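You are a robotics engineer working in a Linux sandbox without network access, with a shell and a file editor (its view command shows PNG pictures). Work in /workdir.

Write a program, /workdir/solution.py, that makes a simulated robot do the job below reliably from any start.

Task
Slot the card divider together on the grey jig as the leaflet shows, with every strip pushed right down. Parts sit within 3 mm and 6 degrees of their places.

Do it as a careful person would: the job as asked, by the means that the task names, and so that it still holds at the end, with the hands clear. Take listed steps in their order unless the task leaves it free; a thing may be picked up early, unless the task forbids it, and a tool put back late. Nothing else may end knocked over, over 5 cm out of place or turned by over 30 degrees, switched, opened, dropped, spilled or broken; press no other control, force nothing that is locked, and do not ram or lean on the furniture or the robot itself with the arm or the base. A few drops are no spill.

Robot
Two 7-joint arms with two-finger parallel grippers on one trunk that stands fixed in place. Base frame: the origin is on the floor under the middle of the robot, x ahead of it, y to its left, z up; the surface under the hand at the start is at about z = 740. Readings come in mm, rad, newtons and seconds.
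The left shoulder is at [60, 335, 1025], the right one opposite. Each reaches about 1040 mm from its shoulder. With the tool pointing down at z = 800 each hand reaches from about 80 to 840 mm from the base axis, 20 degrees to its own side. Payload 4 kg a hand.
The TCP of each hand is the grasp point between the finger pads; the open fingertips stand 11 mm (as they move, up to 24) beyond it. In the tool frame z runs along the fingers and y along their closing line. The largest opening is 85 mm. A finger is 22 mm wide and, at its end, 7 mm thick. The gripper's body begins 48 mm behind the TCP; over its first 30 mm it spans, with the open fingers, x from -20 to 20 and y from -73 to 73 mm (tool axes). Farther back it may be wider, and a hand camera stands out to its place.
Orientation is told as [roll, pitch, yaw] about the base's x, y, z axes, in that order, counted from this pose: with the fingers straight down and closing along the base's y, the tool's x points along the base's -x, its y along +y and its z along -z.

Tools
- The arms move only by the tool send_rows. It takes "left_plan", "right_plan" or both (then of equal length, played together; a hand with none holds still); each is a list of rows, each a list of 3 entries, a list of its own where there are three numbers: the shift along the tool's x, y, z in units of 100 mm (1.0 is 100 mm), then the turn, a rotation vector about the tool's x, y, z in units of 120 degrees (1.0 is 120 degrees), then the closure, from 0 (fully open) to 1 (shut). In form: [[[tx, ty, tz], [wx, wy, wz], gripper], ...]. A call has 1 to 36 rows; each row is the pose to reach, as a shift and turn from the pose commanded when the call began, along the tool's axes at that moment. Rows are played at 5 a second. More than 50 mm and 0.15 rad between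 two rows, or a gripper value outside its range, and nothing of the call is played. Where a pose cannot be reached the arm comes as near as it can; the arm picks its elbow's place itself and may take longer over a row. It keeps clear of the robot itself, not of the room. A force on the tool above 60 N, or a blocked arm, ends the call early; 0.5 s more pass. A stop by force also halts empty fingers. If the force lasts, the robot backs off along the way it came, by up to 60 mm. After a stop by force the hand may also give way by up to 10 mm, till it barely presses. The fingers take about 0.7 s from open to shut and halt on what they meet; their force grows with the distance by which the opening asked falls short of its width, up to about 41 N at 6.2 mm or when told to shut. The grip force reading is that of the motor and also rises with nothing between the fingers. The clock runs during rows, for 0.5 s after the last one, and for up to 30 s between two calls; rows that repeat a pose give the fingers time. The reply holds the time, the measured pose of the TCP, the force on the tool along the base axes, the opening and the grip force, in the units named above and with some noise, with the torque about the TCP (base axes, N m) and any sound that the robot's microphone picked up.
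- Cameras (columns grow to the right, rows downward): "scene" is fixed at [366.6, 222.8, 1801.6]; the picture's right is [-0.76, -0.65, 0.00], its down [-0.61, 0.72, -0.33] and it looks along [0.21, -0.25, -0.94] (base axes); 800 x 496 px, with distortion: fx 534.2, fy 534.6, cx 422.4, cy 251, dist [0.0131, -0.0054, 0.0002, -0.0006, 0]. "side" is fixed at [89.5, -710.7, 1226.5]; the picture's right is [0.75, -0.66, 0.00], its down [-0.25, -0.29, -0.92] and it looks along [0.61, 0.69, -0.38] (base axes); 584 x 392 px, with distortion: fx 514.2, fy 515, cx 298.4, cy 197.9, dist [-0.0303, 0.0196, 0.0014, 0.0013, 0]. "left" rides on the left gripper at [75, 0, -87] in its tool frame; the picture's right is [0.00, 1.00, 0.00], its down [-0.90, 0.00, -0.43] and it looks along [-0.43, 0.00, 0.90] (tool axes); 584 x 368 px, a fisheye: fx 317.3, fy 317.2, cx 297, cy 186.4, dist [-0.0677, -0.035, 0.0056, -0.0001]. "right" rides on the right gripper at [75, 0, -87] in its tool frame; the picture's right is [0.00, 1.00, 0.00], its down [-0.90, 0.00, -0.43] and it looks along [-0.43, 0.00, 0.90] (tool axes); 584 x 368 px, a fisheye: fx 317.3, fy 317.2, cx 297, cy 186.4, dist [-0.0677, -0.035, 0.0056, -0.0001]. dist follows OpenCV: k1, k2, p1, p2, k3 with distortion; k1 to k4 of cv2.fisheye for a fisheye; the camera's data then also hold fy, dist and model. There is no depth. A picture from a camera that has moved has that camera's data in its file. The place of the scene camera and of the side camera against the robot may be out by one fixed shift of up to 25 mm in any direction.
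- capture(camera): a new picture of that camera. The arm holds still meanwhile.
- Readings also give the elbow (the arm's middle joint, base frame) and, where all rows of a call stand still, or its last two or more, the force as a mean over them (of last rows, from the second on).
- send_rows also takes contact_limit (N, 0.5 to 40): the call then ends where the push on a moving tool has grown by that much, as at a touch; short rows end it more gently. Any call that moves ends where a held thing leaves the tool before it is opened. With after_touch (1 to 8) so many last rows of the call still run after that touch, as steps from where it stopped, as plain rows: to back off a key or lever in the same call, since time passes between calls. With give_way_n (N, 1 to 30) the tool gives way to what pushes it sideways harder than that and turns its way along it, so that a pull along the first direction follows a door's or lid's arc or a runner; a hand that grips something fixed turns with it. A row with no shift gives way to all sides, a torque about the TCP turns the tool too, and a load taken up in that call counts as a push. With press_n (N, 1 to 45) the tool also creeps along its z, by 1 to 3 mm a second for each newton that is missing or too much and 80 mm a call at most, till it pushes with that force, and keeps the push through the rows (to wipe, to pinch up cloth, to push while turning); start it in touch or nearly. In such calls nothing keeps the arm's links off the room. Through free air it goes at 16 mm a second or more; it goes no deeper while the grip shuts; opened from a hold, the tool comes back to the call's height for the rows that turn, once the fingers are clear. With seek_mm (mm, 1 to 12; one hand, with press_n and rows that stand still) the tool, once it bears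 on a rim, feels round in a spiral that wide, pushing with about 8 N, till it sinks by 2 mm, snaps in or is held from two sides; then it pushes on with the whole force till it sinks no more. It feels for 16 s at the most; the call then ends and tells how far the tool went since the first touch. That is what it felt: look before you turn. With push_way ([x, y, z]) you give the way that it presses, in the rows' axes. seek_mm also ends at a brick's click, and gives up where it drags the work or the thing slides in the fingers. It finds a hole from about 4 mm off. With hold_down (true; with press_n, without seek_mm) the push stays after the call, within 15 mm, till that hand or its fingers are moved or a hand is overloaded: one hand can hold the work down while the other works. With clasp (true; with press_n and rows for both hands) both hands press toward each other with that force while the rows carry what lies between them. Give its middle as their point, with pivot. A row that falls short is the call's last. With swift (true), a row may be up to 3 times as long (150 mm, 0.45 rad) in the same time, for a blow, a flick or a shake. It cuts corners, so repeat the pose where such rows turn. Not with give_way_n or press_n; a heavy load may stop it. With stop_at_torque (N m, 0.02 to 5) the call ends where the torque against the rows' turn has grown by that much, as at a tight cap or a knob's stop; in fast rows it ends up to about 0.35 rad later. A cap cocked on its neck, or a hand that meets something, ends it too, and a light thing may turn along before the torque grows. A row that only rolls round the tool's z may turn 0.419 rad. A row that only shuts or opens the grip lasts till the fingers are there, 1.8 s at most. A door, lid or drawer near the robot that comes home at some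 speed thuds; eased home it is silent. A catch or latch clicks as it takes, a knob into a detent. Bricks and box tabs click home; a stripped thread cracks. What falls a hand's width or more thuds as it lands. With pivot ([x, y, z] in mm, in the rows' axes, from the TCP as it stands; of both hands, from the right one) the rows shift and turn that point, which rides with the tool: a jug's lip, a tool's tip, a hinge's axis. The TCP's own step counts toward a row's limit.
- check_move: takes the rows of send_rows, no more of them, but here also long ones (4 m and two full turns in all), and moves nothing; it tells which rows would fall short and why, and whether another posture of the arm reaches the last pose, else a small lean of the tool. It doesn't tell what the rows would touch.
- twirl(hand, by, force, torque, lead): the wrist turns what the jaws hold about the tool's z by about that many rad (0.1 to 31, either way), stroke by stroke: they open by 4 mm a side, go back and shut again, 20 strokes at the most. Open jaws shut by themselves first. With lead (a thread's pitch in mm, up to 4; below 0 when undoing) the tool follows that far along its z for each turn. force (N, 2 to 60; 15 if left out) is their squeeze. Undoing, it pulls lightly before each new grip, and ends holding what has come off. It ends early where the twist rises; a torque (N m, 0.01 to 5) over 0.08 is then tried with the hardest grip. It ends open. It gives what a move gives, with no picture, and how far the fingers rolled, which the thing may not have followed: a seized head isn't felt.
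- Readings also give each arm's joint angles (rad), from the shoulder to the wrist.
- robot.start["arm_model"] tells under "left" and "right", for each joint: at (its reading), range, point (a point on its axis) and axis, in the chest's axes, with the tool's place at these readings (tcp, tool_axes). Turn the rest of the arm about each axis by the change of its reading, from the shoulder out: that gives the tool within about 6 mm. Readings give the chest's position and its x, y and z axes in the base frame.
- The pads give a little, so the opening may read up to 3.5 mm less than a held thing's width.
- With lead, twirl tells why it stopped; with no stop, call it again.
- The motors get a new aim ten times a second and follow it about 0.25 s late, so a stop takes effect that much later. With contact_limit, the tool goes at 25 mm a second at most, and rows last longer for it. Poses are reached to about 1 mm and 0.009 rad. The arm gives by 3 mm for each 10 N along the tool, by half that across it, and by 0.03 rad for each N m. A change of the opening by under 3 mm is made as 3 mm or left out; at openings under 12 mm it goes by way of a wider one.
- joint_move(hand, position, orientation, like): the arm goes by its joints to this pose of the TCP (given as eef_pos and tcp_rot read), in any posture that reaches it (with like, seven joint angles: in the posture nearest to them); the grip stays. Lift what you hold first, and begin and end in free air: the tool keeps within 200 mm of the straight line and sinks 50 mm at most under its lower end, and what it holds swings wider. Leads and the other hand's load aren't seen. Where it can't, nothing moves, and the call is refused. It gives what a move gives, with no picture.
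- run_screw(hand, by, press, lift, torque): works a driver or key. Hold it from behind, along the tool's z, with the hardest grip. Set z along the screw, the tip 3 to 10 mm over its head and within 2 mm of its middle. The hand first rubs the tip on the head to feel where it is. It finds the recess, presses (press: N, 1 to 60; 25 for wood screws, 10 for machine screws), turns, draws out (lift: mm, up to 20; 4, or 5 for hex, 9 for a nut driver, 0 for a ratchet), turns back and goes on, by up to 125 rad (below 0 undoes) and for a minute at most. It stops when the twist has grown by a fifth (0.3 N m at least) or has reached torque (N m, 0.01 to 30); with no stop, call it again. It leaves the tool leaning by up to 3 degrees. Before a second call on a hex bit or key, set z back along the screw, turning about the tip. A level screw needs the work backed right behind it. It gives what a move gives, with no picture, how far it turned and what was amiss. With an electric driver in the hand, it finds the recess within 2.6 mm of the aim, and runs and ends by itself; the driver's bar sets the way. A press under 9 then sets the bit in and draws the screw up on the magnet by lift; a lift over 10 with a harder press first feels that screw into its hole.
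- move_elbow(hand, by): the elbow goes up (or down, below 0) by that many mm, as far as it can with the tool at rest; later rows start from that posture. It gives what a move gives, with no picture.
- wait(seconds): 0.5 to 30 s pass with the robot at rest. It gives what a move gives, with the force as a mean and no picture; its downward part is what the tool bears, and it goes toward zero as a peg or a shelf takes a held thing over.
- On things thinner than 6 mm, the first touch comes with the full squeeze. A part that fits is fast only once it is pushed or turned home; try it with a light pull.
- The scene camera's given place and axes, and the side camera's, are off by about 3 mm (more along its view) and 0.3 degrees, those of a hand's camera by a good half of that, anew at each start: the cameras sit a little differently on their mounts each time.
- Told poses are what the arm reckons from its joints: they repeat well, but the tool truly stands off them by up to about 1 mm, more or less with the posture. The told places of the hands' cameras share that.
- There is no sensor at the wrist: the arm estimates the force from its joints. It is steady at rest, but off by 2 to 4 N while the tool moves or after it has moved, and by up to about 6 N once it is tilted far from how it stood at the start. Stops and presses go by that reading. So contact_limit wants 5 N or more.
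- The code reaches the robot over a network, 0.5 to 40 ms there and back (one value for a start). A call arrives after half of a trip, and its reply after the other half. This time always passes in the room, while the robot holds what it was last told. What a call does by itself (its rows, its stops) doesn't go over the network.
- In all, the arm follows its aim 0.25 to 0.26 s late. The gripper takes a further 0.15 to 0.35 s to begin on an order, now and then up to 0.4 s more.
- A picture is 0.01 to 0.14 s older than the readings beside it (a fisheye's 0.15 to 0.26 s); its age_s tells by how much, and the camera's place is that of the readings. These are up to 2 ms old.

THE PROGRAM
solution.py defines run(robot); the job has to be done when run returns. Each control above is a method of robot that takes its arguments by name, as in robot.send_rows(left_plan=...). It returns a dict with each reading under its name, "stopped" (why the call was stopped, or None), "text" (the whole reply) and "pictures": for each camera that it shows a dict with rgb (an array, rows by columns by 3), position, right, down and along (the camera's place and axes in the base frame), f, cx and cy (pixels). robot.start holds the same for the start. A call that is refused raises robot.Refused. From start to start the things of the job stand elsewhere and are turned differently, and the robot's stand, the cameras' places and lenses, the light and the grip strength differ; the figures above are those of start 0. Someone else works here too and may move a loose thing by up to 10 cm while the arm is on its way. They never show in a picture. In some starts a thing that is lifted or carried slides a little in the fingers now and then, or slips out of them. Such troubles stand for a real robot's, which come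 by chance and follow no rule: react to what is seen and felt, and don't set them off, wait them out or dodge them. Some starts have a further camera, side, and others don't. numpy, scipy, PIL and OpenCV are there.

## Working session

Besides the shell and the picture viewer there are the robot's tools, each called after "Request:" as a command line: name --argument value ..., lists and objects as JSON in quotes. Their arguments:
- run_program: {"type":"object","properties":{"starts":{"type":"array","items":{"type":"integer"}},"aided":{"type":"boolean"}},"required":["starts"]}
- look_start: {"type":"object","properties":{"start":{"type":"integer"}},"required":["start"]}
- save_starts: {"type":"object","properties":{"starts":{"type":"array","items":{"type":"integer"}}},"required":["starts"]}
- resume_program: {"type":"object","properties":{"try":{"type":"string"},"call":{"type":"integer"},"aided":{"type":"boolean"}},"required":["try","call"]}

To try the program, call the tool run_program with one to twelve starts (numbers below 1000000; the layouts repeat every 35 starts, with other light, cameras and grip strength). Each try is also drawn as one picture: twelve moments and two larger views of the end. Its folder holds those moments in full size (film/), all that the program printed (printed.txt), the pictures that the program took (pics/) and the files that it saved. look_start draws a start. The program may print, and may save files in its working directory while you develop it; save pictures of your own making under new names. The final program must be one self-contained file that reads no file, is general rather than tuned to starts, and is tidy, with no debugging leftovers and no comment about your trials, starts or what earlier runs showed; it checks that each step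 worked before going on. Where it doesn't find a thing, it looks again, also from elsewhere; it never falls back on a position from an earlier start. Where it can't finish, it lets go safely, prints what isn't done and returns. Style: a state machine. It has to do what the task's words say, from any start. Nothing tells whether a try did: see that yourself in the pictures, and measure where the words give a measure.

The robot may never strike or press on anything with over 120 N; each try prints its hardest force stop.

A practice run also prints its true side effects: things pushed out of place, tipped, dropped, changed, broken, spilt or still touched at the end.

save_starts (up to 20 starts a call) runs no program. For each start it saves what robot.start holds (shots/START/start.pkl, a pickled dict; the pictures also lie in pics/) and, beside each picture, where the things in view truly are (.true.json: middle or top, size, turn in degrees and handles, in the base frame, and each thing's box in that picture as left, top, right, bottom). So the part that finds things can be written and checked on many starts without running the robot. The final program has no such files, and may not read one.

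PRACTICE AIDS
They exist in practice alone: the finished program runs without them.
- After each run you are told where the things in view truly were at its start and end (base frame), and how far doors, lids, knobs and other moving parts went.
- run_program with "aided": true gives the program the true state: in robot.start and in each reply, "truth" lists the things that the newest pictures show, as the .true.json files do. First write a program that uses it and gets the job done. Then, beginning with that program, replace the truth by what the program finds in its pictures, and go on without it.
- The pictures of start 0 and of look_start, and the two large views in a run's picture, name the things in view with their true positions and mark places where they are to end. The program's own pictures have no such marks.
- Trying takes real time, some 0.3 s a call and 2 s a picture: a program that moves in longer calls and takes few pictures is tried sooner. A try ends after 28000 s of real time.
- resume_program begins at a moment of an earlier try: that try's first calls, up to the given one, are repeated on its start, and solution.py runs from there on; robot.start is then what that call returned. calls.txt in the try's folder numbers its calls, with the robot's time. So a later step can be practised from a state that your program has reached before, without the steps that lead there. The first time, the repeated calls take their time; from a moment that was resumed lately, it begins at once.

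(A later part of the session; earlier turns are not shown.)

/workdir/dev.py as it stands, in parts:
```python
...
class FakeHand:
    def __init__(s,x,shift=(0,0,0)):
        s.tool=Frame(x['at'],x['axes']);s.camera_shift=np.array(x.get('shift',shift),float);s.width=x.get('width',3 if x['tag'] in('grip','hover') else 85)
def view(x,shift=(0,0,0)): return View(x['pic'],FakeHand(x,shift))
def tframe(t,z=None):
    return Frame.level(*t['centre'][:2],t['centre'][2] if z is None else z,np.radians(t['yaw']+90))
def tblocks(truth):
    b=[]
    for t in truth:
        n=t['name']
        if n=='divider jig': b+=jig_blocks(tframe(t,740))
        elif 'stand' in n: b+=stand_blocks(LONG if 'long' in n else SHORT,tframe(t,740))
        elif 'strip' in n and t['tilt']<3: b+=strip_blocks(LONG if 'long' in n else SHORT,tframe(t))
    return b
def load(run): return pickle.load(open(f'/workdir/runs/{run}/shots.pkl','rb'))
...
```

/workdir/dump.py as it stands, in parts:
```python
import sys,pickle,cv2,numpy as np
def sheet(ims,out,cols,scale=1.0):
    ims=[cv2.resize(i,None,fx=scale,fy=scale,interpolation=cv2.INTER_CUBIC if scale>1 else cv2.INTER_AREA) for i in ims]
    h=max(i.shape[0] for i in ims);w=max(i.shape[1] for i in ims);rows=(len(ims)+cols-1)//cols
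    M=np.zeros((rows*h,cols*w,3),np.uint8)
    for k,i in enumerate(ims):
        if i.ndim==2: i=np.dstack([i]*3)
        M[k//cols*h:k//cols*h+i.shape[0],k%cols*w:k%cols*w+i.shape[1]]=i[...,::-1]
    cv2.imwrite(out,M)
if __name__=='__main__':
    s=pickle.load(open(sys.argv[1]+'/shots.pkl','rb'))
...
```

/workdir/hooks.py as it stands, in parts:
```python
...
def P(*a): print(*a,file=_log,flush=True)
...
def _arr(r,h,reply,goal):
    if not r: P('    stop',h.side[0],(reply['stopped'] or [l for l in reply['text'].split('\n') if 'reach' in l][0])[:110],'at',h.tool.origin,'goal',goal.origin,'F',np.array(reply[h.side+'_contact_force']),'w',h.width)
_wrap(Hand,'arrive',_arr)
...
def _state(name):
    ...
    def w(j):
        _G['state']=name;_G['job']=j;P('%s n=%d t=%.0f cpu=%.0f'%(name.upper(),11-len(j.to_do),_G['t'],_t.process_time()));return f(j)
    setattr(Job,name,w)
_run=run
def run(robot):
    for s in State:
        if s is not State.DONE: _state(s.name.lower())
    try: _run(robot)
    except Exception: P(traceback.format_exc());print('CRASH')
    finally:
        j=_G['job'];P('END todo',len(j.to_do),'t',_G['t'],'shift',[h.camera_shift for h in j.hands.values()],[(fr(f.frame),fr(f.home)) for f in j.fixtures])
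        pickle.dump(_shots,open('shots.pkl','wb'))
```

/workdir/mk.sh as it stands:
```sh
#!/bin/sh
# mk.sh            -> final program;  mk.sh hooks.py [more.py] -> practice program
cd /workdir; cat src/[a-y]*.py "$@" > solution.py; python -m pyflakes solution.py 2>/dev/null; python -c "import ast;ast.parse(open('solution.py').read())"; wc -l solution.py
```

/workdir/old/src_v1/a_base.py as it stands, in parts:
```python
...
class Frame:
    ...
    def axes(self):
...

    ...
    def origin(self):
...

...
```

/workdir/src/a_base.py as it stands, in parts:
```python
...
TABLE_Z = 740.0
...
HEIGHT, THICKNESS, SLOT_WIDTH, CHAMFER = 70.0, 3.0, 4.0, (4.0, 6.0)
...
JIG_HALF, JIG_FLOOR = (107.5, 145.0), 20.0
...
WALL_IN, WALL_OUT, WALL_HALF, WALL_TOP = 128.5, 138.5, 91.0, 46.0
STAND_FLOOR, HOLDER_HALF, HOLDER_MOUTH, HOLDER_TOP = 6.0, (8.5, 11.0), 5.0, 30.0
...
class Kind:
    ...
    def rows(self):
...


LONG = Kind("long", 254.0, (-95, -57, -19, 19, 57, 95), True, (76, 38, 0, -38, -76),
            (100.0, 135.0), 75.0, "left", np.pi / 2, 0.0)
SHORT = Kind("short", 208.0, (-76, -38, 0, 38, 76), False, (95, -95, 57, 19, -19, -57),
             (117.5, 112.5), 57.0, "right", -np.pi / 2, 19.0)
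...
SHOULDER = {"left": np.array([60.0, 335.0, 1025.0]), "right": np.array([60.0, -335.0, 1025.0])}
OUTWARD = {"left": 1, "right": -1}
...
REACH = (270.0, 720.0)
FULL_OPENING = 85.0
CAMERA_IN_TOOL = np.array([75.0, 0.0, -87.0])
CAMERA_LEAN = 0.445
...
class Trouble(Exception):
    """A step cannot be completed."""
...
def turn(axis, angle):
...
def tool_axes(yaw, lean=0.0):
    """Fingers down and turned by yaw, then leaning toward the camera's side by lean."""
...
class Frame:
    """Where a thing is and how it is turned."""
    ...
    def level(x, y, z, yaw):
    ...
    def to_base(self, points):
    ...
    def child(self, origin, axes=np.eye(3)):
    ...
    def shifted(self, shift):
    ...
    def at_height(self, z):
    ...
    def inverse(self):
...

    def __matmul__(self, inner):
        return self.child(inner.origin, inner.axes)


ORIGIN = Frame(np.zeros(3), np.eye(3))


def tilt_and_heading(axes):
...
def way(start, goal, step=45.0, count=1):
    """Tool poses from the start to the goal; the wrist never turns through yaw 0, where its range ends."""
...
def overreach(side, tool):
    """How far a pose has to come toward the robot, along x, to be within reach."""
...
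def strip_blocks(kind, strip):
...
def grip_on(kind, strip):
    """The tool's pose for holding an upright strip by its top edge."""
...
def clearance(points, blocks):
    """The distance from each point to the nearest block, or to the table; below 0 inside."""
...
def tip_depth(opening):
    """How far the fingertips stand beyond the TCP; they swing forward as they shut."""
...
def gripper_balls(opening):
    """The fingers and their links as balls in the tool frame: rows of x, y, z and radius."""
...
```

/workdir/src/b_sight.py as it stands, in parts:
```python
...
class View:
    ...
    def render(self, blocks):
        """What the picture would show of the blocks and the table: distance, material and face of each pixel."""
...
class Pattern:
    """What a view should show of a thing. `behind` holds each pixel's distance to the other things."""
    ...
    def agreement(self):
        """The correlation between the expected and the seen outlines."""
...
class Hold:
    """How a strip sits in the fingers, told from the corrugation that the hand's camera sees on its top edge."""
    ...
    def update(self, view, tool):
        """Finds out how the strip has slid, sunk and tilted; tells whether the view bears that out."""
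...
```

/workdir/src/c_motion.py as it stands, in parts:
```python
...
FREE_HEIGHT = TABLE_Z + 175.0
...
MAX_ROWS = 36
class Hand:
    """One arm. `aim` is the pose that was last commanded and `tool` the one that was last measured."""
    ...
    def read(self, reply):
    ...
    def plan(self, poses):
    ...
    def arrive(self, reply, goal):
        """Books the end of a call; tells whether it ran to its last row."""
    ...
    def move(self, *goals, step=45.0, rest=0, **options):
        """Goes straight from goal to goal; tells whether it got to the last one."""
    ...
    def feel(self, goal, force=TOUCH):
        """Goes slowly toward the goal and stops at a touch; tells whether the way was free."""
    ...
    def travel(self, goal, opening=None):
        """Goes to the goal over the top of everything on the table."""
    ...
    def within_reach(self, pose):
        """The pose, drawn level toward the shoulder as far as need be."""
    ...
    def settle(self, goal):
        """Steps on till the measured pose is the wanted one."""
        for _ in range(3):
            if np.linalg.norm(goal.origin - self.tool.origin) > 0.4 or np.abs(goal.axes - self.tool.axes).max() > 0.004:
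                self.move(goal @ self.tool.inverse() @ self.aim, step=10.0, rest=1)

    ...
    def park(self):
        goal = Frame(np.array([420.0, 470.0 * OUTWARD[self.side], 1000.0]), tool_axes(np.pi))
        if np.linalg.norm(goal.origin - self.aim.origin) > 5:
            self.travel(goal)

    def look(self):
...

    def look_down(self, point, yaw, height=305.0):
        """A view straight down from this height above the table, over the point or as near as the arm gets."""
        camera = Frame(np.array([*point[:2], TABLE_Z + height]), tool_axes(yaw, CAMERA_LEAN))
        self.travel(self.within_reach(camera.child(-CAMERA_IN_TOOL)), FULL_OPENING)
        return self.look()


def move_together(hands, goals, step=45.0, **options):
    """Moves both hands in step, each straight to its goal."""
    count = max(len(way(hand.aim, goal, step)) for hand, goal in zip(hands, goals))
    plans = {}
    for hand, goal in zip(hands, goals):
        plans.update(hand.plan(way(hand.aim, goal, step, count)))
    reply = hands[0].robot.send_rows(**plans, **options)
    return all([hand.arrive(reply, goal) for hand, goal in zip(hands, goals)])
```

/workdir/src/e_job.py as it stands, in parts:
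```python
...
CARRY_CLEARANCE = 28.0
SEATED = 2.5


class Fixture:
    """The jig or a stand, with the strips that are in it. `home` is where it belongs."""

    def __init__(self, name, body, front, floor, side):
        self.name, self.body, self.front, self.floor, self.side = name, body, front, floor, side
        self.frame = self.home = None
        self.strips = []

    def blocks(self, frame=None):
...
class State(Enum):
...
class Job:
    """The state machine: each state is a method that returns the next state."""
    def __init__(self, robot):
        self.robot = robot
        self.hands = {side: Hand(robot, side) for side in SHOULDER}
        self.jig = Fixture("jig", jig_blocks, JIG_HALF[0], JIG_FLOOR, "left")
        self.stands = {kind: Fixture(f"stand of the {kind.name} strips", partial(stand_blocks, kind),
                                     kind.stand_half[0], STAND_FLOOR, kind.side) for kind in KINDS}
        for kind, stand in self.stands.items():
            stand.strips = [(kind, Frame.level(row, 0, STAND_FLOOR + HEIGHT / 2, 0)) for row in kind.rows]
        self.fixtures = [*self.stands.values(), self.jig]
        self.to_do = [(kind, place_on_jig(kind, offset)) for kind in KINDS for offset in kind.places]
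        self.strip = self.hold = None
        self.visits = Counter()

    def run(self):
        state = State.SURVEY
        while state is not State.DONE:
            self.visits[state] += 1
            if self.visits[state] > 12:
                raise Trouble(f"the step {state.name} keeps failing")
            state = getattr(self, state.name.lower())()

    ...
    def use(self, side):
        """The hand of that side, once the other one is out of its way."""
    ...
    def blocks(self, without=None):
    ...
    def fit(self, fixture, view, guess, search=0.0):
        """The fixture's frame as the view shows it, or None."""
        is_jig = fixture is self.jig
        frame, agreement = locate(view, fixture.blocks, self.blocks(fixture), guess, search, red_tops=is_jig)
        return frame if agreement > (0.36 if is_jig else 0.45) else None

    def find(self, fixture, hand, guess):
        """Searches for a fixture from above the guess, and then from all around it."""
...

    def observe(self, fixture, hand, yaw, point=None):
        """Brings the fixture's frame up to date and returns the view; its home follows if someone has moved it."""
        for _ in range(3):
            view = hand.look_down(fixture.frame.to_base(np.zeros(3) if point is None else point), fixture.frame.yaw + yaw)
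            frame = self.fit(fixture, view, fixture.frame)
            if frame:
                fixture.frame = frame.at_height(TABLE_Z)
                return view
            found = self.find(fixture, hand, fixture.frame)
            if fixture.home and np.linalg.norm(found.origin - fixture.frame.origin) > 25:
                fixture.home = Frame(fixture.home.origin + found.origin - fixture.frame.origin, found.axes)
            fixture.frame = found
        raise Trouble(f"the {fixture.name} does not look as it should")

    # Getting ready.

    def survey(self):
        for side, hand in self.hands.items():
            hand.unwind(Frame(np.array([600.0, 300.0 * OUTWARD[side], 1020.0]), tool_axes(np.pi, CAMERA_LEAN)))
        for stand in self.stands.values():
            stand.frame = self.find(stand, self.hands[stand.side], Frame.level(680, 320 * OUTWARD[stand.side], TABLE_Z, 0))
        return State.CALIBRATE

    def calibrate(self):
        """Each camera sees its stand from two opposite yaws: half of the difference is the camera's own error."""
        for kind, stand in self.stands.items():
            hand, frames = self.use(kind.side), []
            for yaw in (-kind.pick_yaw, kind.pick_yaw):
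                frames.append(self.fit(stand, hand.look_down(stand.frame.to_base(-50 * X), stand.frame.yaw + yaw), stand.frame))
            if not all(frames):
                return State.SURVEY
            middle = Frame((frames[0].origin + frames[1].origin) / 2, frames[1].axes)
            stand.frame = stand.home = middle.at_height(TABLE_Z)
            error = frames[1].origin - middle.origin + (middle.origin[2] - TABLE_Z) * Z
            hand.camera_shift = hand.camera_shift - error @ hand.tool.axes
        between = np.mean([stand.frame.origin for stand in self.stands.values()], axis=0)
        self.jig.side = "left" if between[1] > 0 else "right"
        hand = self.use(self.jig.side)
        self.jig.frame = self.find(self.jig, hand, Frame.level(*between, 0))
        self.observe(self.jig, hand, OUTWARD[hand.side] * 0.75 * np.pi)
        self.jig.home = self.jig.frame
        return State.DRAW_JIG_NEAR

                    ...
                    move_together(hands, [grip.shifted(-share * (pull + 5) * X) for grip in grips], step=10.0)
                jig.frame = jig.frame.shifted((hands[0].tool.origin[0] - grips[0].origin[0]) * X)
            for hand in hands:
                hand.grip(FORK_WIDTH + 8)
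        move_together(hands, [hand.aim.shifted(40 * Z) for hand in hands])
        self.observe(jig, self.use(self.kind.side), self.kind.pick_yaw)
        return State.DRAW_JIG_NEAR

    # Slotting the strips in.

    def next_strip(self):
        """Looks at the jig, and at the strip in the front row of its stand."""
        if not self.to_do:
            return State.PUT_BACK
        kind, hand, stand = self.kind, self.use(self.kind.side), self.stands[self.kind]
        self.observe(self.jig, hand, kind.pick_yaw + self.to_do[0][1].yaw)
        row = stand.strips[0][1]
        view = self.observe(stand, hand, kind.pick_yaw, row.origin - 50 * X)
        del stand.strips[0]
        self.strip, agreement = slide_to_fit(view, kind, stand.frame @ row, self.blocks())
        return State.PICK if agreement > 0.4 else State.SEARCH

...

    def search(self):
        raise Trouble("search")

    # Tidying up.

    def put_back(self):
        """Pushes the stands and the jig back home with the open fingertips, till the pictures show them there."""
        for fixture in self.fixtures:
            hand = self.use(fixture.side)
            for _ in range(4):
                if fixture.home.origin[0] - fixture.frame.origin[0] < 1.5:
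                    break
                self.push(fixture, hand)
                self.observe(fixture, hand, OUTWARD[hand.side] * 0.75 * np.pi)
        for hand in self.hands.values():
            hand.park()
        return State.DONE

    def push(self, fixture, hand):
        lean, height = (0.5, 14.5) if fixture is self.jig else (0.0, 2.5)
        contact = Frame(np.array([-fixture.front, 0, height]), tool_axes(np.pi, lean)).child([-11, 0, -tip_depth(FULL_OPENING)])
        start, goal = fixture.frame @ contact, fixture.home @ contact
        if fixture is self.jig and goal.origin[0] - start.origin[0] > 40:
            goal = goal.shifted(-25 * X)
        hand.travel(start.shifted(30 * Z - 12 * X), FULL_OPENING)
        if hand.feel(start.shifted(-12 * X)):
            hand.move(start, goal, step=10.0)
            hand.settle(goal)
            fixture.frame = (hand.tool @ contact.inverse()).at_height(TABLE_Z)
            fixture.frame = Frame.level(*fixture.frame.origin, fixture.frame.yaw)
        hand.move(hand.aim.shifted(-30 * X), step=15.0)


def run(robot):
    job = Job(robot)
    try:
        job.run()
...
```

```bash
cd /workdir
cat >> dev.py <<'E'
def fixtures(x):
    fs=[Fixture('long',partial(stand_blocks,LONG),100,6,'left'),Fixture('short',partial(stand_blocks,SHORT),117.5,6,'right'),Fixture('jig',jig_blocks,107.5,20,'left')]
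    for f,(fr,st) in zip(fs,x['fix']):
        f.frame=None if fr is None else Frame(*fr);f.strips=[(LONG if k=='long' else SHORT,Frame(o,a)) for k,o,a in st]
    return fs
E
cat > t11.py <<'E'
from dev import *
import json,time
s=load('012_start103')
for i,x in enumerate(s):
    if x['tag']!='carry': continue
    v=view(x);fs=fixtures(x);kind=LONG if x['side']=='left' else SHORT
    held=strip_blocks(kind,Frame(x['at'],x['axes'])@grip_on(kind,ORIGIN).inverse())
    t0=time.time();behind=v.render(fs[0].blocks()+fs[1].blocks()+held)[0];J=fs[2]
    print(i,x['n'],['%.2f'%Pattern(v,J.blocks(J.frame.shifted(np.array(d,float))),behind).agreement() for d in ([0,0,0],[1.5,0,0],[5,0,0],[38,0,0],[0,38,0],[60,60,0],[-76,38,0])],'%.1f'%(time.time()-t0))
for k in range(35):
    T=json.load(open(glob.glob(f'shots/{k}/pics/*scene*.true.json')[0])) if glob.glob(f'shots/{k}/pics/*scene*.true.json') else json.load(open(glob.glob(f'shots/{k}/*scene*.true.json')[0]))
    T=T['things'] if isinstance(T,dict) else T
    js=[t for t in T if 'jig' in t['name']]
    if not js: continue
    jig=tframe(js[0],740);B=tblocks([t for t in T if 'jig' not in t['name']]);b=gripper_balls(0)
    out=[]
    for o in (1,-1):
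        c=[min(clearance(jig.child([x0,o*(WALL_OUT+11+4),36+24],tool_axes(-o*np.pi/2)).to_base(b[:,:3]),B)-b[:,3]) for x0 in range(-160,-59,10)]
        out.append(min(c))
    print(k,np.array(out),end='; ')
E
python t11.py
```

```text
15 0 ['0.56', '0.29', '0.09', '0.18', '0.10', '-0.02', '-0.14'] 0.4
19 1 ['0.44', '0.18', '-0.03', '0.34', '-0.03', '-0.05', '-0.09'] 0.4
23 2 ['0.53', '0.12', '0.00', '0.20', '0.23', '-0.01', '-0.17'] 0.5
27 3 ['0.60', '0.31', '-0.05', '0.17', '0.21', '0.00', '-0.06'] 0.6
31 4 ['0.54', '0.22', '-0.03', '0.24', '0.35', '0.02', '-0.00'] 0.6
35 5 ['0.45', '0.26', '0.02', '0.45', '0.03', '0.02', '0.01'] 0.6
39 6 ['0.58', '0.47', '0.17', '0.37', '0.07', '-0.01', '-0.05'] 0.6
43 7 ['0.26', '0.17', '0.14', '0.28', '0.16', '0.00', '-0.01'] 0.7
47 8 ['0.55', '0.40', '0.19', '0.33', '0.10', '0.02', '0.02'] 0.7
51 9 ['0.33', '0.22', '0.18', '0.28', '0.20', '0.02', '0.01'] 0.8
55 10 ['0.41', '0.34', '0.25', '0.19', '0.20', '-0.00', '-0.08'] 0.8
0 [29.36 14.47]; 1 [ 8.14 14.47]; 2 [34.89 14.47]; 3 [30.71 14.47]; 4 [ 4.81 14.47]; 5 [35.76 14.47]; 6 [ 8.83 14.47]; 7 [30.53 14.47]; 8 [19.96 14.47]; 9 [10.95 14.47]; 10 [27.01 14.47]; 11 [19.05 14.47]; 12 [11.55 14.47]; 13 [23.91 14.47]; 14 [35.76 14.47]; 15 [12.59 14.47]; 16 [35.76 14.47]; 17 [35.76 14.47]; 18 [23.37 14.47]; 19 [33.92 14.47]; 20 [12.54 14.47]; 21 [35.76 14.47]; 22 [25.93 14.47]; 23 [35.76 14.47]; 24 [35.27 14.47]; 25 [35.76 14.47]; 26 [32.7  14.47]; 27 [18.53 14.47]; 28 [35.76 14.47]; 29 [10.04 14.47]; 30 [12.67 14.47]; 31 [16.23 14.47]; 32 [ 3.33 14.47]; 33 [35.76 14.47]; 34 [32.92 14.47]; 
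```

```bash
cd /workdir; python - <<'E'
p='src/c_motion.py';s=open(p).read()
old=s[s.index('    def look_down'):s.index('def move_together')]
s=s.replace(old,'''    def look_down(self, point, yaw, height=305.0, offset=(0, 0)):
        """A view down from this height above the table, as near as the arm gets; with an offset, a slanted one."""
        offset = np.array([*offset, 0.0])
        slant = turn(np.cross(Z, offset), 1 / height)
        camera = Frame(np.array([*point[:2], TABLE_Z + height]) + offset, slant @ tool_axes(yaw, CAMERA_LEAN))
        self.travel(self.within_reach(camera.child(-CAMERA_IN_TOOL)), FULL_OPENING)
        return self.look()


''')
s=s.replace('''    """Moves both hands in step, each straight to its goal."""
    count = max(len(way(hand.aim, goal, step)) for hand, goal in zip(hands, goals))
''','''    """Moves both hands in step, each straight to its goal."""
    count = min(max(len(way(hand.aim, goal, step)) for hand, goal in zip(hands, goals)), MAX_ROWS)
''').replace("plans.update(hand.plan(way(hand.aim, goal, step, count)))","plans.update(hand.plan(way(hand.aim, goal, np.inf, count)))")
open(p,'w').write(s)
p='src/a_base.py';s=open(p).read()
s=s.replace('''    def __matmul__(self, inner):
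        return self.child(inner.origin, inner.axes)
''','''    def __matmul__(self, inner):
        return self.child(inner.origin, inner.axes)

    def near(self, other, distance, angle=np.inf):
        return (np.linalg.norm(self.origin - other.origin) < distance
                and Rotation.from_matrix(self.axes.T @ other.axes).magnitude() < angle)
''')
open(p,'w').write(s)
p='src/c_motion.py';s=open(p).read()
s=s.replace("if np.linalg.norm(goal.origin - self.tool.origin) > 0.4 or np.abs(goal.axes - self.tool.axes).max() > 0.004:","if not self.tool.near(goal, 0.4, 0.004):")
s=s.replace("if np.linalg.norm(goal.origin - self.aim.origin) > 5:","if not self.aim.near(goal, 5.0):")
open(p,'w').write(s)
p='src/e_job.py';s=open(p).read()
s=s.replace("0.36 if is_jig else 0.45","0.28 if is_jig else 0.42")
old=s[s.index('    def observe'):s.index('    # Getting ready')]
s=s.replace(old,'''    def observe(self, fixture, hand, yaw=np.pi, point=np.zeros(3)):
        """Brings the fixture's frame up to date, and returns the view. A stand belongs where someone has put it."""
        for _ in range(3):
            view = hand.look_down(fixture.frame.to_base(point), fixture.frame.yaw + yaw)
            frame = self.fit(fixture, view, fixture.frame)
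            if frame:
                fixture.frame = frame.at_height(TABLE_Z)
                return view
            found = self.find(fixture, hand, fixture.frame)
            if fixture is not self.jig and not found.near(fixture.frame, 40.0):
                fixture.home = Frame(fixture.home.origin + found.origin - fixture.frame.origin, found.axes)
            fixture.frame = found
        raise Trouble(f"the {fixture.name} does not look as it should")

''')
old=s[s.index('        self.jig.frame = self.find(self.jig'):s.index('    # Slotting the strips in.')]
s=s.replace(old,'''        self.jig.frame = self.jig.home = self.find(self.jig, hand, Frame.level(*between, 0))
        self.observe(self.jig, hand)
        front_row = self.stands[LONG].frame.to_base(LONG.rows[0] * X)[0] - self.stand_overreach(LONG)
        pulls = [overreach(kind.side, grip_on(kind, self.jig.frame @ place).at_height(FREE_HEIGHT + 20)) + 15
                 for kind, place in self.to_do]
        self.workplace = self.jig.frame.shifted(-max(*pulls, self.jig.frame.to_base(max(LONG.places) * X)[0] - front_row) * X)
        return State.DRAW_JIG_NEAR

    def stand_overreach(self, kind):
        last = self.stands[kind].frame @ Frame.level(kind.rows[-1], 0, STAND_FLOOR + HEIGHT / 2, 0)
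        return max(overreach(kind.side, grip_on(kind, last).at_height(FREE_HEIGHT)), 0)

    def slide_jig(self, goal):
        """Clasps the jig's walls between the two hands, and slides it sideways and then ahead or back to the goal."""
        jig, hands = self.jig, [self.hands[side] for side in sorted(SHOULDER, key=lambda side: side != self.jig.side)]

        def poses(frame, gap, rise=0.0):
            return [frame.child([-70, OUTWARD[hand.side] * (WALL_OUT + FINGER_HALF + gap), WALL_TOP - 12 + tip_depth(0) + rise],
                                tool_axes(-OUTWARD[hand.side] * np.pi / 2)) for hand in hands]

        for hand in hands:
            hand.park()
        for hand, pose in zip(hands, poses(jig.frame, 5, 60)):
            hand.travel(pose, 0)
        if move_together(hands, poses(jig.frame, 5), step=5.0, contact_limit=12.0):
            move_together(hands, poses(jig.frame, -CLASP), step=5.0)
            lag = 6 * np.sign(goal.origin[0] - jig.frame.origin[0]) * X
            for stop in (goal.shifted((jig.frame.origin[0] - goal.origin[0]) * X), goal.shifted(lag)):
                if not move_together(hands, poses(stop, -CLASP), step=5.0, contact_limit=30.0):
                    break
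            shift = np.mean([hand.tool.origin - pose.origin for hand, pose in zip(hands, poses(goal, 0))], axis=0)
            jig.frame = goal.shifted(shift - lag / 2).at_height(TABLE_Z)
            move_together(hands, poses(jig.frame, 5), step=10.0)
        move_together(hands, [hand.aim.shifted(70 * Z) for hand in hands], step=25.0)

    def draw_jig_near(self):
        """Brings the jig within reach, and far enough forward for the long strips to pass the rows behind them."""
        self.slide_jig(self.workplace)
        return State.NEXT_STRIP

''')
old=s[s.index('        self.observe(self.jig, hand, kind.pick_yaw + self.to_do'):s.index('        row = stand.strips[0][1]')]
s=s.replace(old,'''        self.observe(self.jig, hand, kind.pick_yaw + self.to_do[0][1].yaw)
        if not self.jig.frame.near(self.workplace, 15.0, 0.1):
            return State.DRAW_JIG_NEAR
''')
old=s[s.index('    def search(self)'):s.index('def run(robot)')]
s=s.replace(old,'''    def search(self):
        hand = self.hand
        point = hand.tool.origin
        self.observe(self.stands[self.kind], hand)
        self.observe(self.jig, hand)
        views = [hand.look_down(point, np.pi, 330.0, offset) for offset in [(0, 0), (-110, -100), (-110, 100), (110, 100), (110, -100)]]
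        raise Trouble("search")

    # Tidying up.

    def put_back(self):
        """Moves the stands and the jig back, till the pictures show each of them at its home."""
        for fixture in self.fixtures:
            self.observe(fixture, self.use(fixture.side))
            if fixture is self.jig and not fixture.frame.near(fixture.home, 10.0, 0.1):
                self.slide_jig(fixture.home)
                return State.PUT_BACK
            if fixture.home.origin[0] - fixture.frame.origin[0] > 10:
                self.push_home(fixture)
                return State.PUT_BACK
        for hand in self.hands.values():
            hand.park()
        return State.DONE

    def push_home(self, stand):
        """Pushes a stand by its front edge, with the open fingertips."""
        hand = self.hands[stand.side]
        contact = Frame(np.array([-stand.front - FINGER_HALF, 0, 2.5 + tip_depth(FULL_OPENING)]), tool_axes(np.pi))
        before = stand.frame @ contact.shifted(-12 * X)
        if hand.travel(before.shifted(35 * Z), FULL_OPENING) and hand.feel(before):
            hand.feel(stand.home @ contact, 15.0)
            stand.frame = stand.home.shifted(hand.tool.origin - stand.home.to_base(contact.origin)).at_height(TABLE_Z)
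            hand.move(hand.aim.shifted(-15 * X))


''')
s=s.replace("SEATED = 2.5\n","SEATED = 2.5\nCLASP = 20.0\n").replace("self.strip = self.hold = None","self.workplace = self.strip = self.hold = None")
s=s.replace("def __init__(self, name, body, front, floor, side):\n        self.name, self.body, self.front, self.floor, self.side = name, body, front, floor, side","def __init__(self, name, body, front, side):\n        self.name, self.body, self.front, self.side = name, body, front, side").replace("JIG_HALF[0], JIG_FLOOR, \"left\")","JIG_HALF[0], \"left\")").replace("kind.stand_half[0], STAND_FLOOR, kind.side)","kind.stand_half[0], kind.side)")
open(p,'w').write(s)
p='src/a_base.py';s=open(p).read()
s=s.replace("FULL_OPENING = 85.0\n","FULL_OPENING, FINGER_HALF = 85.0, 11.0\n")
open(p,'w').write(s)
p='dev.py';s=open(p).read()
s=s.replace("100,6,","100,").replace("117.5,6,","117.5,").replace("107.5,20,","107.5,")
open(p,'w').write(s)
p='hooks.py';s=open(p).read()
s=s.replace('''_run=run
''','''CFG=dict(drops=None,resume=None,salt=0)
_snaps=[]
def _snap(j,name):
    d={k:v for k,v in j.__dict__.items() if k not in('robot','hands')}
    _snaps.append(dict(state=name,t=_G['t'],job=_pk(d),hands={s:_pk({k:v for k,v in h.__dict__.items() if k not in('robot','reply')}) for s,h in j.hands.items()}))
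def _pk(o):
    if isinstance(o,Kind): return ('K',o.name)
    if isinstance(o,Frame): return ('F',o.origin.copy(),o.axes.copy())
    if isinstance(o,Fixture): return ('X',_pk({k:v for k,v in o.__dict__.items() if k!='body'}))
    if isinstance(o,Hold): return ('H',_pk(o.__dict__))
    if isinstance(o,Counter): return ('C',)
    if isinstance(o,dict): return ('D',[(_pk(k),_pk(v)) for k,v in o.items()])
    if isinstance(o,(list,tuple)): return ('L' if isinstance(o,list) else 'T',[_pk(v) for v in o])
    return ('V',o if not isinstance(o,View) else None)
def _up(o):
    k=o[0]
    if k=='K': return LONG if o[1]=='long' else SHORT
    if k=='F': return Frame(o[1],o[2])
    if k=='X': return _up(o[1])
    if k=='H': h=Hold.__new__(Hold);h.__dict__.update(_up(o[1]));return h
    if k=='C': return Counter()
    if k=='D': return {_up(a):_up(b) for a,b in o[1]}
    if k in 'LT': return (list if k=='L' else tuple)(_up(v) for v in o[1])
    return o[1]
_mv=Hand.move
def _move(h,*goals,**k):
    j=_G.get('job');n=11-len(j.to_do) if j else -1;plan=_G['plan']
    if _G['state']=='carry' and h.holding and plan.get(n) and len(goals)>1:
        share=plan[n].pop(0);poses=[p for a,b in zip((h.aim,*goals),goals) for p in way(a,b,k.get('step',45.0))]
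        m=int(share*(len(poses)+1));poses=(poses+poses[-1:]*4)[:m+3];rows=h.plan(poses);key=h.side+'_plan'
        for r in rows[key][m:]: r[2]=1-13/85
        h.arrive(h.robot.send_rows(**rows),poses[-1]);h.width=13;_G['drop']=(n,share);P('  FORCED DROP',n,'%.2f'%share,h.tool.origin);return False
    return _mv(h,*goals,**k)
Hand.move=_move
_jr=Job.run
def _jrun(j):
    if not CFG['resume']: return _jr(j)
    sn=[s for s in pickle.load(open('/workdir/runs/%s/snaps.pkl'%CFG['resume'],'rb')) if abs(s['t']-j.robot.start['time_s'])<0.25][-1]
    d=_up(sn['job'])
    for f,v in zip(j.fixtures,d.pop('fixtures')): f.__dict__.update(v)
    d.pop('jig');d.pop('stands');j.__dict__.update(d)
    for s,h in j.hands.items(): h.__dict__.update(_up(sn['hands'][s]))
    _jr(j,State[sn['state'].upper()])
Job.run=_jrun
_run=run
''').replace("_t.process_time()));return f(j)","_t.process_time()));_snap(j,name);return f(j)").replace('''def run(robot):
''','''def run(robot):
    rng=np.random.default_rng(int(abs(sum(robot.start['left_joint angles'])+sum(robot.start['right_eef_pos']))*1000)+CFG['salt']);_G['plan']=CFG['drops'](rng) if CFG['drops'] else {};P('plan',_G['plan'])
''').replace("pickle.dump(_shots,open('shots.pkl','wb'))","pickle.dump(_shots,open('shots.pkl','wb'));pickle.dump(_snaps,open('snaps.pkl','wb'))")
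s=s.replace("    if not r: P(","    if not r and not(_G['state']=='press' and 'changed by' in (reply['stopped'] or '')): P(").replace("[0])[:110]","[0]).split('):')[-1][:45]")
open(p,'w').write(s)
p='src/e_job.py';s=open(p).read()
s=s.replace('''    def run(self):
        state = State.SURVEY
''','''    def run(self, state=State.SURVEY):
''')
open(p,'w').write(s)
E
echo "CFG['drops']=lambda g:{int(g.integers(0,9)):[g.uniform(.15,.95)]}" > cfg.py; ./mk.sh hooks.py cfg.py
```

```text
979 solution.py
```

Request:
run_program --starts '[201,202,203,204,205,206,207,208]' --aided true

```text
start 201: the program ran to its end; ended at 475 s after 240 calls; force stops 0; side effects: none; picture: runs/017_start201/film.png
truly, at the start (base frame, mm): divider jig middle [678.0, -84.0, 763.0], turned -90.0 degrees; long divider strip middle [611.0, 247.0, 781.0], turned -89.0 degrees; long divider strip middle [649.0, 248.0, 781.0], turned -89.0 degrees; long divider strip middle [687.0, 249.0, 781.0], turned -89.0 degrees; long divider strip middle [725.0, 250.0, 781.0], turned -89.0 degrees; long divider strip middle [763.0, 251.0, 781.0], turned -89.0 degrees; short divider strip middle [583.0, -375.0, 781.0], turned -90.0 degrees; short divider strip middle [621.0, -375.0, 781.0], turned -90.0 degrees; short divider strip middle [659.0, -375.0, 781.0], turned -90.0 degrees; short divider strip middle [697.0, -375.0, 781.0], turned -90.0 degrees; short divider strip middle [735.0, -375.0, 781.0], turned -90.0 degrees; short divider strip middle [773.0, -375.0, 781.0], turned -90.0 degrees; short strip stand middle [678.0, -375.0, 755.0], turned -90.0 degrees
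truly, at the end (base frame, mm): divider jig middle [523.0, -84.0, 763.0], turned -91.0 degrees; long divider strip middle [598.0, -85.0, 795.0], turned -91.0 degrees; long divider strip middle [561.0, -85.0, 795.0], turned -91.0 degrees; long divider strip middle [522.0, -84.0, 795.0], turned -91.0 degrees; long divider strip middle [485.0, -83.0, 795.0], turned -91.0 degrees; long divider strip middle [447.0, -83.0, 795.0], turned -91.0 degrees; short divider strip middle [559.0, -375.0, 781.0], turned -90.0 degrees; short divider strip middle [598.0, -375.0, 781.0], turned -90.0 degrees; short divider strip middle [636.0, -375.0, 781.0], turned -90.0 degrees; short divider strip middle [674.0, -375.0, 781.0], turned -90.0 degrees; short divider strip middle [712.0, -375.0, 781.0], turned -90.0 degrees; short divider strip middle [750.0, -375.0, 781.0], turned -90.0 degrees; short strip stand middle [654.0, -375.0, 755.0], turned -90.0 degrees; long strip stand middle [667.0, 249.0, 755.0], turned -88.0 degrees
Stopped, with 6 strips not in place: search

start 202: the program ran to its end; ended at 531 s after 275 calls; force stops 0; side effects: none; picture: runs/017_start202/film.png
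truly, at the start (base frame, mm): divider jig middle [678.0, 16.0, 763.0], turned -90.0 degrees; long divider strip middle [614.0, 332.0, 781.0], turned -82.0 degrees; long divider strip middle [652.0, 338.0, 781.0], turned -82.0 degrees; long divider strip middle [689.0, 343.0, 781.0], turned -82.0 degrees; long divider strip middle [727.0, 348.0, 781.0], turned -82.0 degrees; long divider strip middle [765.0, 353.0, 781.0], turned -82.0 degrees; short divider strip middle [583.0, -275.0, 781.0], turned -90.0 degrees; short divider strip middle [621.0, -275.0, 781.0], turned -90.0 degrees; short divider strip middle [659.0, -275.0, 781.0], turned -90.0 degrees; short divider strip middle [697.0, -275.0, 781.0], turned -90.0 degrees; short divider strip middle [735.0, -275.0, 781.0], turned -90.0 degrees; short divider strip middle [773.0, -275.0, 781.0], turned -90.0 degrees; short strip stand middle [678.0, -275.0, 755.0], turned -90.0 degrees
truly, at the end (base frame, mm): divider jig middle [534.0, 16.0, 763.0], turned -90.0 degrees; long divider strip middle [611.0, 17.0, 795.0], turned -90.0 degrees; long divider strip middle [573.0, 17.0, 795.0], turned -90.0 degrees; long divider strip middle [534.0, 17.0, 795.0], turned -90.0 degrees; long divider strip middle [496.0, 17.0, 795.0], turned -90.0 degrees; long divider strip middle [459.0, 17.0, 795.0], turned -90.0 degrees; short divider strip middle [535.0, 112.0, 795.0], turned 180.0 degrees; short divider strip middle [535.0, -79.0, 795.0], turned -180.0 degrees; short divider strip middle [535.0, 74.0, 795.0], turned -180.0 degrees; short divider strip middle [547.0, -241.0, 802.0], turned -104.0 degrees; short divider strip middle [706.0, -274.0, 781.0], turned -90.0 degrees; short divider strip middle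 [744.0, -274.0, 781.0], turned -90.0 degrees; short strip stand middle [649.0, -274.0, 755.0], turned -90.0 degrees; long strip stand middle [668.0, 341.0, 755.0], turned -83.0 degrees
Stopped, with 3 strips not in place: search

start 203: the program ran to its end; ended at 365 s after 157 calls; force stops 0; side effects: none; picture: runs/017_start203/film.png
truly, at the start (base frame, mm): divider jig middle [628.0, 16.0, 763.0], turned -90.0 degrees; long divider strip middle [558.0, 364.0, 781.0], turned -92.0 degrees; long divider strip middle [596.0, 363.0, 781.0], turned -92.0 degrees; long divider strip middle [634.0, 362.0, 781.0], turned -92.0 degrees; long divider strip middle [672.0, 361.0, 781.0], turned -92.0 degrees; long divider strip middle [710.0, 360.0, 781.0], turned -92.0 degrees; short divider strip middle [533.0, -275.0, 781.0], turned -90.0 degrees; short divider strip middle [571.0, -275.0, 781.0], turned -90.0 degrees; short divider strip middle [609.0, -275.0, 781.0], turned -90.0 degrees; short divider strip middle [647.0, -275.0, 781.0], turned -90.0 degrees; short divider strip middle [685.0, -275.0, 781.0], turned -90.0 degrees; short divider strip middle [723.0, -275.0, 781.0], turned -90.0 degrees; short strip stand middle [628.0, -275.0, 755.0], turned -90.0 degrees; long strip stand middle [634.0, 362.0, 755.0], turned -92.0 degrees
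truly, at the end (base frame, mm): divider jig middle [495.0, 16.0, 763.0], turned -90.0 degrees; long divider strip middle [558.0, 102.0, 814.0], turned -90.0 degrees; long divider strip middle [595.0, 363.0, 781.0], turned -92.0 degrees; long divider strip middle [633.0, 362.0, 781.0], turned -92.0 degrees; long divider strip middle [671.0, 361.0, 781.0], turned -92.0 degrees; long divider strip middle [709.0, 360.0, 781.0], turned -92.0 degrees; short divider strip middle [533.0, -275.0, 781.0], turned -90.0 degrees; short divider strip middle [571.0, -275.0, 781.0], turned -90.0 degrees; short divider strip middle [609.0, -275.0, 781.0], turned -90.0 degrees; short divider strip middle [647.0, -275.0, 781.0], turned -90.0 degrees; short divider strip middle [685.0, -275.0, 781.0], turned -90.0 degrees; short divider strip middle [723.0, -275.0, 781.0], turned -90.0 degrees; divider leaflet middle [873.0, 21.0, 873.0], turned -91.0 degrees; short strip stand middle [628.0, -275.0, 755.0], turned -90.0 degrees
Stopped, with 11 strips not in place: search

start 204: the program ran to its end; ended at 297 s after 136 calls; force stops 0; side effects: none; picture: runs/017_start204/film.png
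truly, at the start (base frame, mm): divider jig middle [678.0, -34.0, 763.0], turned -90.0 degrees; long divider strip middle [612.0, 271.0, 781.0], turned -80.0 degrees; long divider strip middle [649.0, 278.0, 781.0], turned -80.0 degrees; long divider strip middle [686.0, 284.0, 781.0], turned -80.0 degrees; long divider strip middle [724.0, 291.0, 781.0], turned -80.0 degrees; long divider strip middle [761.0, 298.0, 781.0], turned -80.0 degrees; short divider strip middle [583.0, -325.0, 781.0], turned -90.0 degrees; short divider strip middle [621.0, -325.0, 781.0], turned -90.0 degrees; short divider strip middle [659.0, -325.0, 781.0], turned -90.0 degrees; short divider strip middle [697.0, -325.0, 781.0], turned -90.0 degrees; short divider strip middle [735.0, -325.0, 781.0], turned -90.0 degrees; short divider strip middle [773.0, -325.0, 781.0], turned -90.0 degrees; long strip stand middle [686.0, 284.0, 755.0], turned -80.0 degrees; short strip stand middle [678.0, -325.0, 755.0], turned -90.0 degrees
truly, at the end (base frame, mm): divider jig middle [531.0, -34.0, 763.0], turned -90.0 degrees; long divider strip middle [607.0, -34.0, 795.0], turned -90.0 degrees; long divider strip middle [531.0, 245.0, 741.0], turned -77.0 degrees; long divider strip middle [673.0, 283.0, 781.0], turned -80.0 degrees; long divider strip middle [710.0, 289.0, 781.0], turned -80.0 degrees; long divider strip middle [748.0, 296.0, 781.0], turned -80.0 degrees; short divider strip middle [583.0, -325.0, 781.0], turned -90.0 degrees; short divider strip middle [621.0, -325.0, 781.0], turned -90.0 degrees; short divider strip middle [659.0, -325.0, 781.0], turned -90.0 degrees; short divider strip middle [697.0, -325.0, 781.0], turned -90.0 degrees; short divider strip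 middle [735.0, -325.0, 781.0], turned -90.0 degrees; short divider strip middle [773.0, -325.0, 781.0], turned -90.0 degrees; long strip stand middle [673.0, 283.0, 755.0], turned -80.0 degrees; divider leaflet middle [926.0, 26.0, 873.0], turned -88.0 degrees; short strip stand middle [678.0, -325.0, 755.0], turned -90.0 degrees
Stopped, with 10 strips not in place: search

start 205: the program ran to its end; ended at 576 s after 286 calls; force stops 0; side effects: none; picture: runs/017_start205/film.png
truly, at the start (base frame, mm): divider jig middle [728.0, 66.0, 763.0], turned -90.0 degrees; long divider strip middle [644.0, 380.0, 781.0], turned -94.0 degrees; long divider strip middle [682.0, 377.0, 781.0], turned -94.0 degrees; long divider strip middle [720.0, 375.0, 781.0], turned -94.0 degrees; long divider strip middle [758.0, 372.0, 781.0], turned -94.0 degrees; long divider strip middle [796.0, 369.0, 781.0], turned -94.0 degrees; short divider strip middle [633.0, -225.0, 781.0], turned -90.0 degrees; short divider strip middle [671.0, -225.0, 781.0], turned -90.0 degrees; short divider strip middle [709.0, -225.0, 781.0], turned -90.0 degrees; short divider strip middle [747.0, -225.0, 781.0], turned -90.0 degrees; short divider strip middle [785.0, -225.0, 781.0], turned -90.0 degrees; short divider strip middle [823.0, -225.0, 781.0], turned -90.0 degrees; long strip stand middle [720.0, 375.0, 755.0], turned -94.0 degrees
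truly, at the end (base frame, mm): divider jig middle [509.0, 65.0, 763.0], turned -90.0 degrees; long divider strip middle [585.0, 66.0, 795.0], turned -90.0 degrees; long divider strip middle [547.0, 65.0, 795.0], turned -90.0 degrees; long divider strip middle [509.0, 65.0, 795.0], turned -90.0 degrees; long divider strip middle [471.0, 65.0, 795.0], turned -90.0 degrees; long divider strip middle [433.0, 65.0, 795.0], turned -90.0 degrees; short divider strip middle [509.0, 160.0, 795.0], turned -179.0 degrees; short divider strip middle [531.0, -120.0, 767.0], turned -163.0 degrees; short divider strip middle [622.0, -228.0, 781.0], turned -90.0 degrees; short divider strip middle [660.0, -224.0, 781.0], turned -90.0 degrees; short divider strip middle [698.0, -224.0, 781.0], turned -90.0 degrees; short divider strip middle [736.0, -224.0, 781.0], turned -90.0 degrees; short strip stand middle [641.0, -224.0, 755.0], turned -90.0 degrees; long strip stand middle [674.0, 375.0, 755.0], turned -94.0 degrees
Stopped, with 5 strips not in place: search

start 206: the program ran to its end; ended at 363 s after 172 calls; force stops 0; side effects: none; picture: runs/017_start206/film.png
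truly, at the start (base frame, mm): divider jig middle [728.0, -84.0, 763.0], turned -90.0 degrees; long divider strip middle [642.0, 231.0, 781.0], turned -88.0 degrees; long divider strip middle [680.0, 232.0, 781.0], turned -88.0 degrees; long divider strip middle [718.0, 234.0, 781.0], turned -88.0 degrees; long divider strip middle [756.0, 235.0, 781.0], turned -88.0 degrees; long divider strip middle [794.0, 237.0, 781.0], turned -88.0 degrees; short divider strip middle [633.0, -375.0, 781.0], turned -90.0 degrees; short divider strip middle [671.0, -375.0, 781.0], turned -90.0 degrees; short divider strip middle [709.0, -375.0, 781.0], turned -90.0 degrees; short divider strip middle [747.0, -375.0, 781.0], turned -90.0 degrees; short divider strip middle [785.0, -375.0, 781.0], turned -90.0 degrees; short divider strip middle [823.0, -375.0, 781.0], turned -90.0 degrees; short strip stand middle [728.0, -375.0, 755.0], turned -90.0 degrees; long strip stand middle [718.0, 234.0, 755.0], turned -88.0 degrees
truly, at the end (base frame, mm): divider jig middle [614.0, -89.0, 763.0], turned -89.0 degrees; long divider strip middle [576.0, -90.0, 795.0], turned -89.0 degrees; long divider strip middle [539.0, -91.0, 795.0], turned -89.0 degrees; long divider strip middle [503.0, -93.0, 775.0], turned -88.0 degrees; long divider strip middle [704.0, 235.0, 781.0], turned -87.0 degrees; long divider strip middle [742.0, 237.0, 781.0], turned -87.0 degrees; short divider strip middle [633.0, -375.0, 781.0], turned -90.0 degrees; short divider strip middle [671.0, -375.0, 781.0], turned -90.0 degrees; short divider strip middle [709.0, -375.0, 781.0], turned -90.0 degrees; short divider strip middle [747.0, -375.0, 781.0], turned -90.0 degrees; short divider strip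 middle [785.0, -375.0, 781.0], turned -90.0 degrees; short divider strip middle [823.0, -375.0, 781.0], turned -90.0 degrees; short strip stand middle [728.0, -375.0, 755.0], turned -90.0 degrees; long strip stand middle [666.0, 234.0, 755.0], turned -87.0 degrees
Stopped, with 9 strips not in place: search

start 207: the program ran to its end; ended at 344 s after 153 calls; force stops 0; side effects: none; picture: runs/017_start207/film.png
truly, at the start (base frame, mm): divider jig middle [628.0, -84.0, 763.0], turned -90.0 degrees; long divider strip middle [560.0, 216.0, 781.0], turned -88.0 degrees; long divider strip middle [598.0, 218.0, 781.0], turned -88.0 degrees; long divider strip middle [636.0, 219.0, 781.0], turned -88.0 degrees; long divider strip middle [674.0, 220.0, 781.0], turned -88.0 degrees; long divider strip middle [712.0, 222.0, 781.0], turned -88.0 degrees; short divider strip middle [533.0, -375.0, 781.0], turned -90.0 degrees; short divider strip middle [571.0, -375.0, 781.0], turned -90.0 degrees; short divider strip middle [609.0, -375.0, 781.0], turned -90.0 degrees; short divider strip middle [647.0, -375.0, 781.0], turned -90.0 degrees; short divider strip middle [685.0, -375.0, 781.0], turned -90.0 degrees; short divider strip middle [723.0, -375.0, 781.0], turned -90.0 degrees; short strip stand middle [628.0, -375.0, 755.0], turned -90.0 degrees; long strip stand middle [636.0, 219.0, 755.0], turned -88.0 degrees; divider leaflet middle [881.0, -84.0, 873.0], turned -89.0 degrees
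truly, at the end (base frame, mm): divider jig middle [490.0, -81.0, 763.0], turned -91.0 degrees; long divider strip middle [566.0, -81.0, 795.0], turned -91.0 degrees; long divider strip middle [485.0, 216.0, 741.0], turned -88.0 degrees; long divider strip middle [633.0, 219.0, 781.0], turned -88.0 degrees; long divider strip middle [671.0, 221.0, 781.0], turned -88.0 degrees; long divider strip middle [708.0, 222.0, 781.0], turned -88.0 degrees; short divider strip middle [533.0, -375.0, 781.0], turned -90.0 degrees; short divider strip middle [571.0, -375.0, 781.0], turned -90.0 degrees; short divider strip middle [609.0, -375.0, 781.0], turned -90.0 degrees; short divider strip middle [647.0, -375.0, 781.0], turned -90.0 degrees; short divider strip middle [685.0, -375.0, 781.0], turned -90.0 degrees; short divider strip middle [723.0, -375.0, 781.0], turned -90.0 degrees; long strip stand middle [632.0, 219.0, 755.0], turned -88.0 degrees; short strip stand middle [628.0, -375.0, 755.0], turned -90.0 degrees; divider leaflet middle [881.0, -84.0, 873.0], turned -89.0 degrees
Stopped, with 10 strips not in place: search

start 208: the program ran to its end; ended at 358 s after 176 calls; force stops 0; side effects: none; picture: runs/017_start208/film.png
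truly, at the start (base frame, mm): divider jig middle [628.0, 16.0, 763.0], turned -90.0 degrees; long divider strip middle [557.0, 360.0, 781.0], turned -96.0 degrees; long divider strip middle [595.0, 356.0, 781.0], turned -96.0 degrees; long divider strip middle [633.0, 352.0, 781.0], turned -96.0 degrees; long divider strip middle [671.0, 348.0, 781.0], turned -96.0 degrees; long divider strip middle [708.0, 344.0, 781.0], turned -96.0 degrees; short divider strip middle [533.0, -275.0, 781.0], turned -90.0 degrees; short divider strip middle [571.0, -275.0, 781.0], turned -90.0 degrees; short divider strip middle [609.0, -275.0, 781.0], turned -90.0 degrees; short divider strip middle [647.0, -275.0, 781.0], turned -90.0 degrees; short divider strip middle [685.0, -275.0, 781.0], turned -90.0 degrees; short divider strip middle [723.0, -275.0, 781.0], turned -90.0 degrees; short strip stand middle [628.0, -275.0, 755.0], turned -90.0 degrees; long strip stand middle [633.0, 352.0, 755.0], turned -96.0 degrees
truly, at the end (base frame, mm): divider jig middle [491.0, 16.0, 763.0], turned -90.0 degrees; long divider strip middle [567.0, 17.0, 795.0], turned -90.0 degrees; long divider strip middle [529.0, 17.0, 795.0], turned -90.0 degrees; long divider strip middle [491.0, 16.0, 795.0], turned -90.0 degrees; long divider strip middle [415.0, 332.0, 741.0], turned -96.0 degrees; long divider strip middle [709.0, 344.0, 781.0], turned -96.0 degrees; short divider strip middle [533.0, -275.0, 781.0], turned -90.0 degrees; short divider strip middle [571.0, -275.0, 781.0], turned -90.0 degrees; short divider strip middle [609.0, -275.0, 781.0], turned -90.0 degrees; short divider strip middle [647.0, -275.0, 781.0], turned -90.0 degrees; short divider strip middle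 [685.0, -275.0, 781.0], turned -90.0 degrees; short divider strip middle [723.0, -275.0, 781.0], turned -90.0 degrees; long strip stand middle [633.0, 352.0, 755.0], turned -96.0 degrees; short strip stand middle [628.0, -275.0, 755.0], turned -90.0 degrees; divider leaflet middle [873.0, 10.0, 873.0], turned -89.0 degrees
Stopped, with 8 strips not in place: search
```

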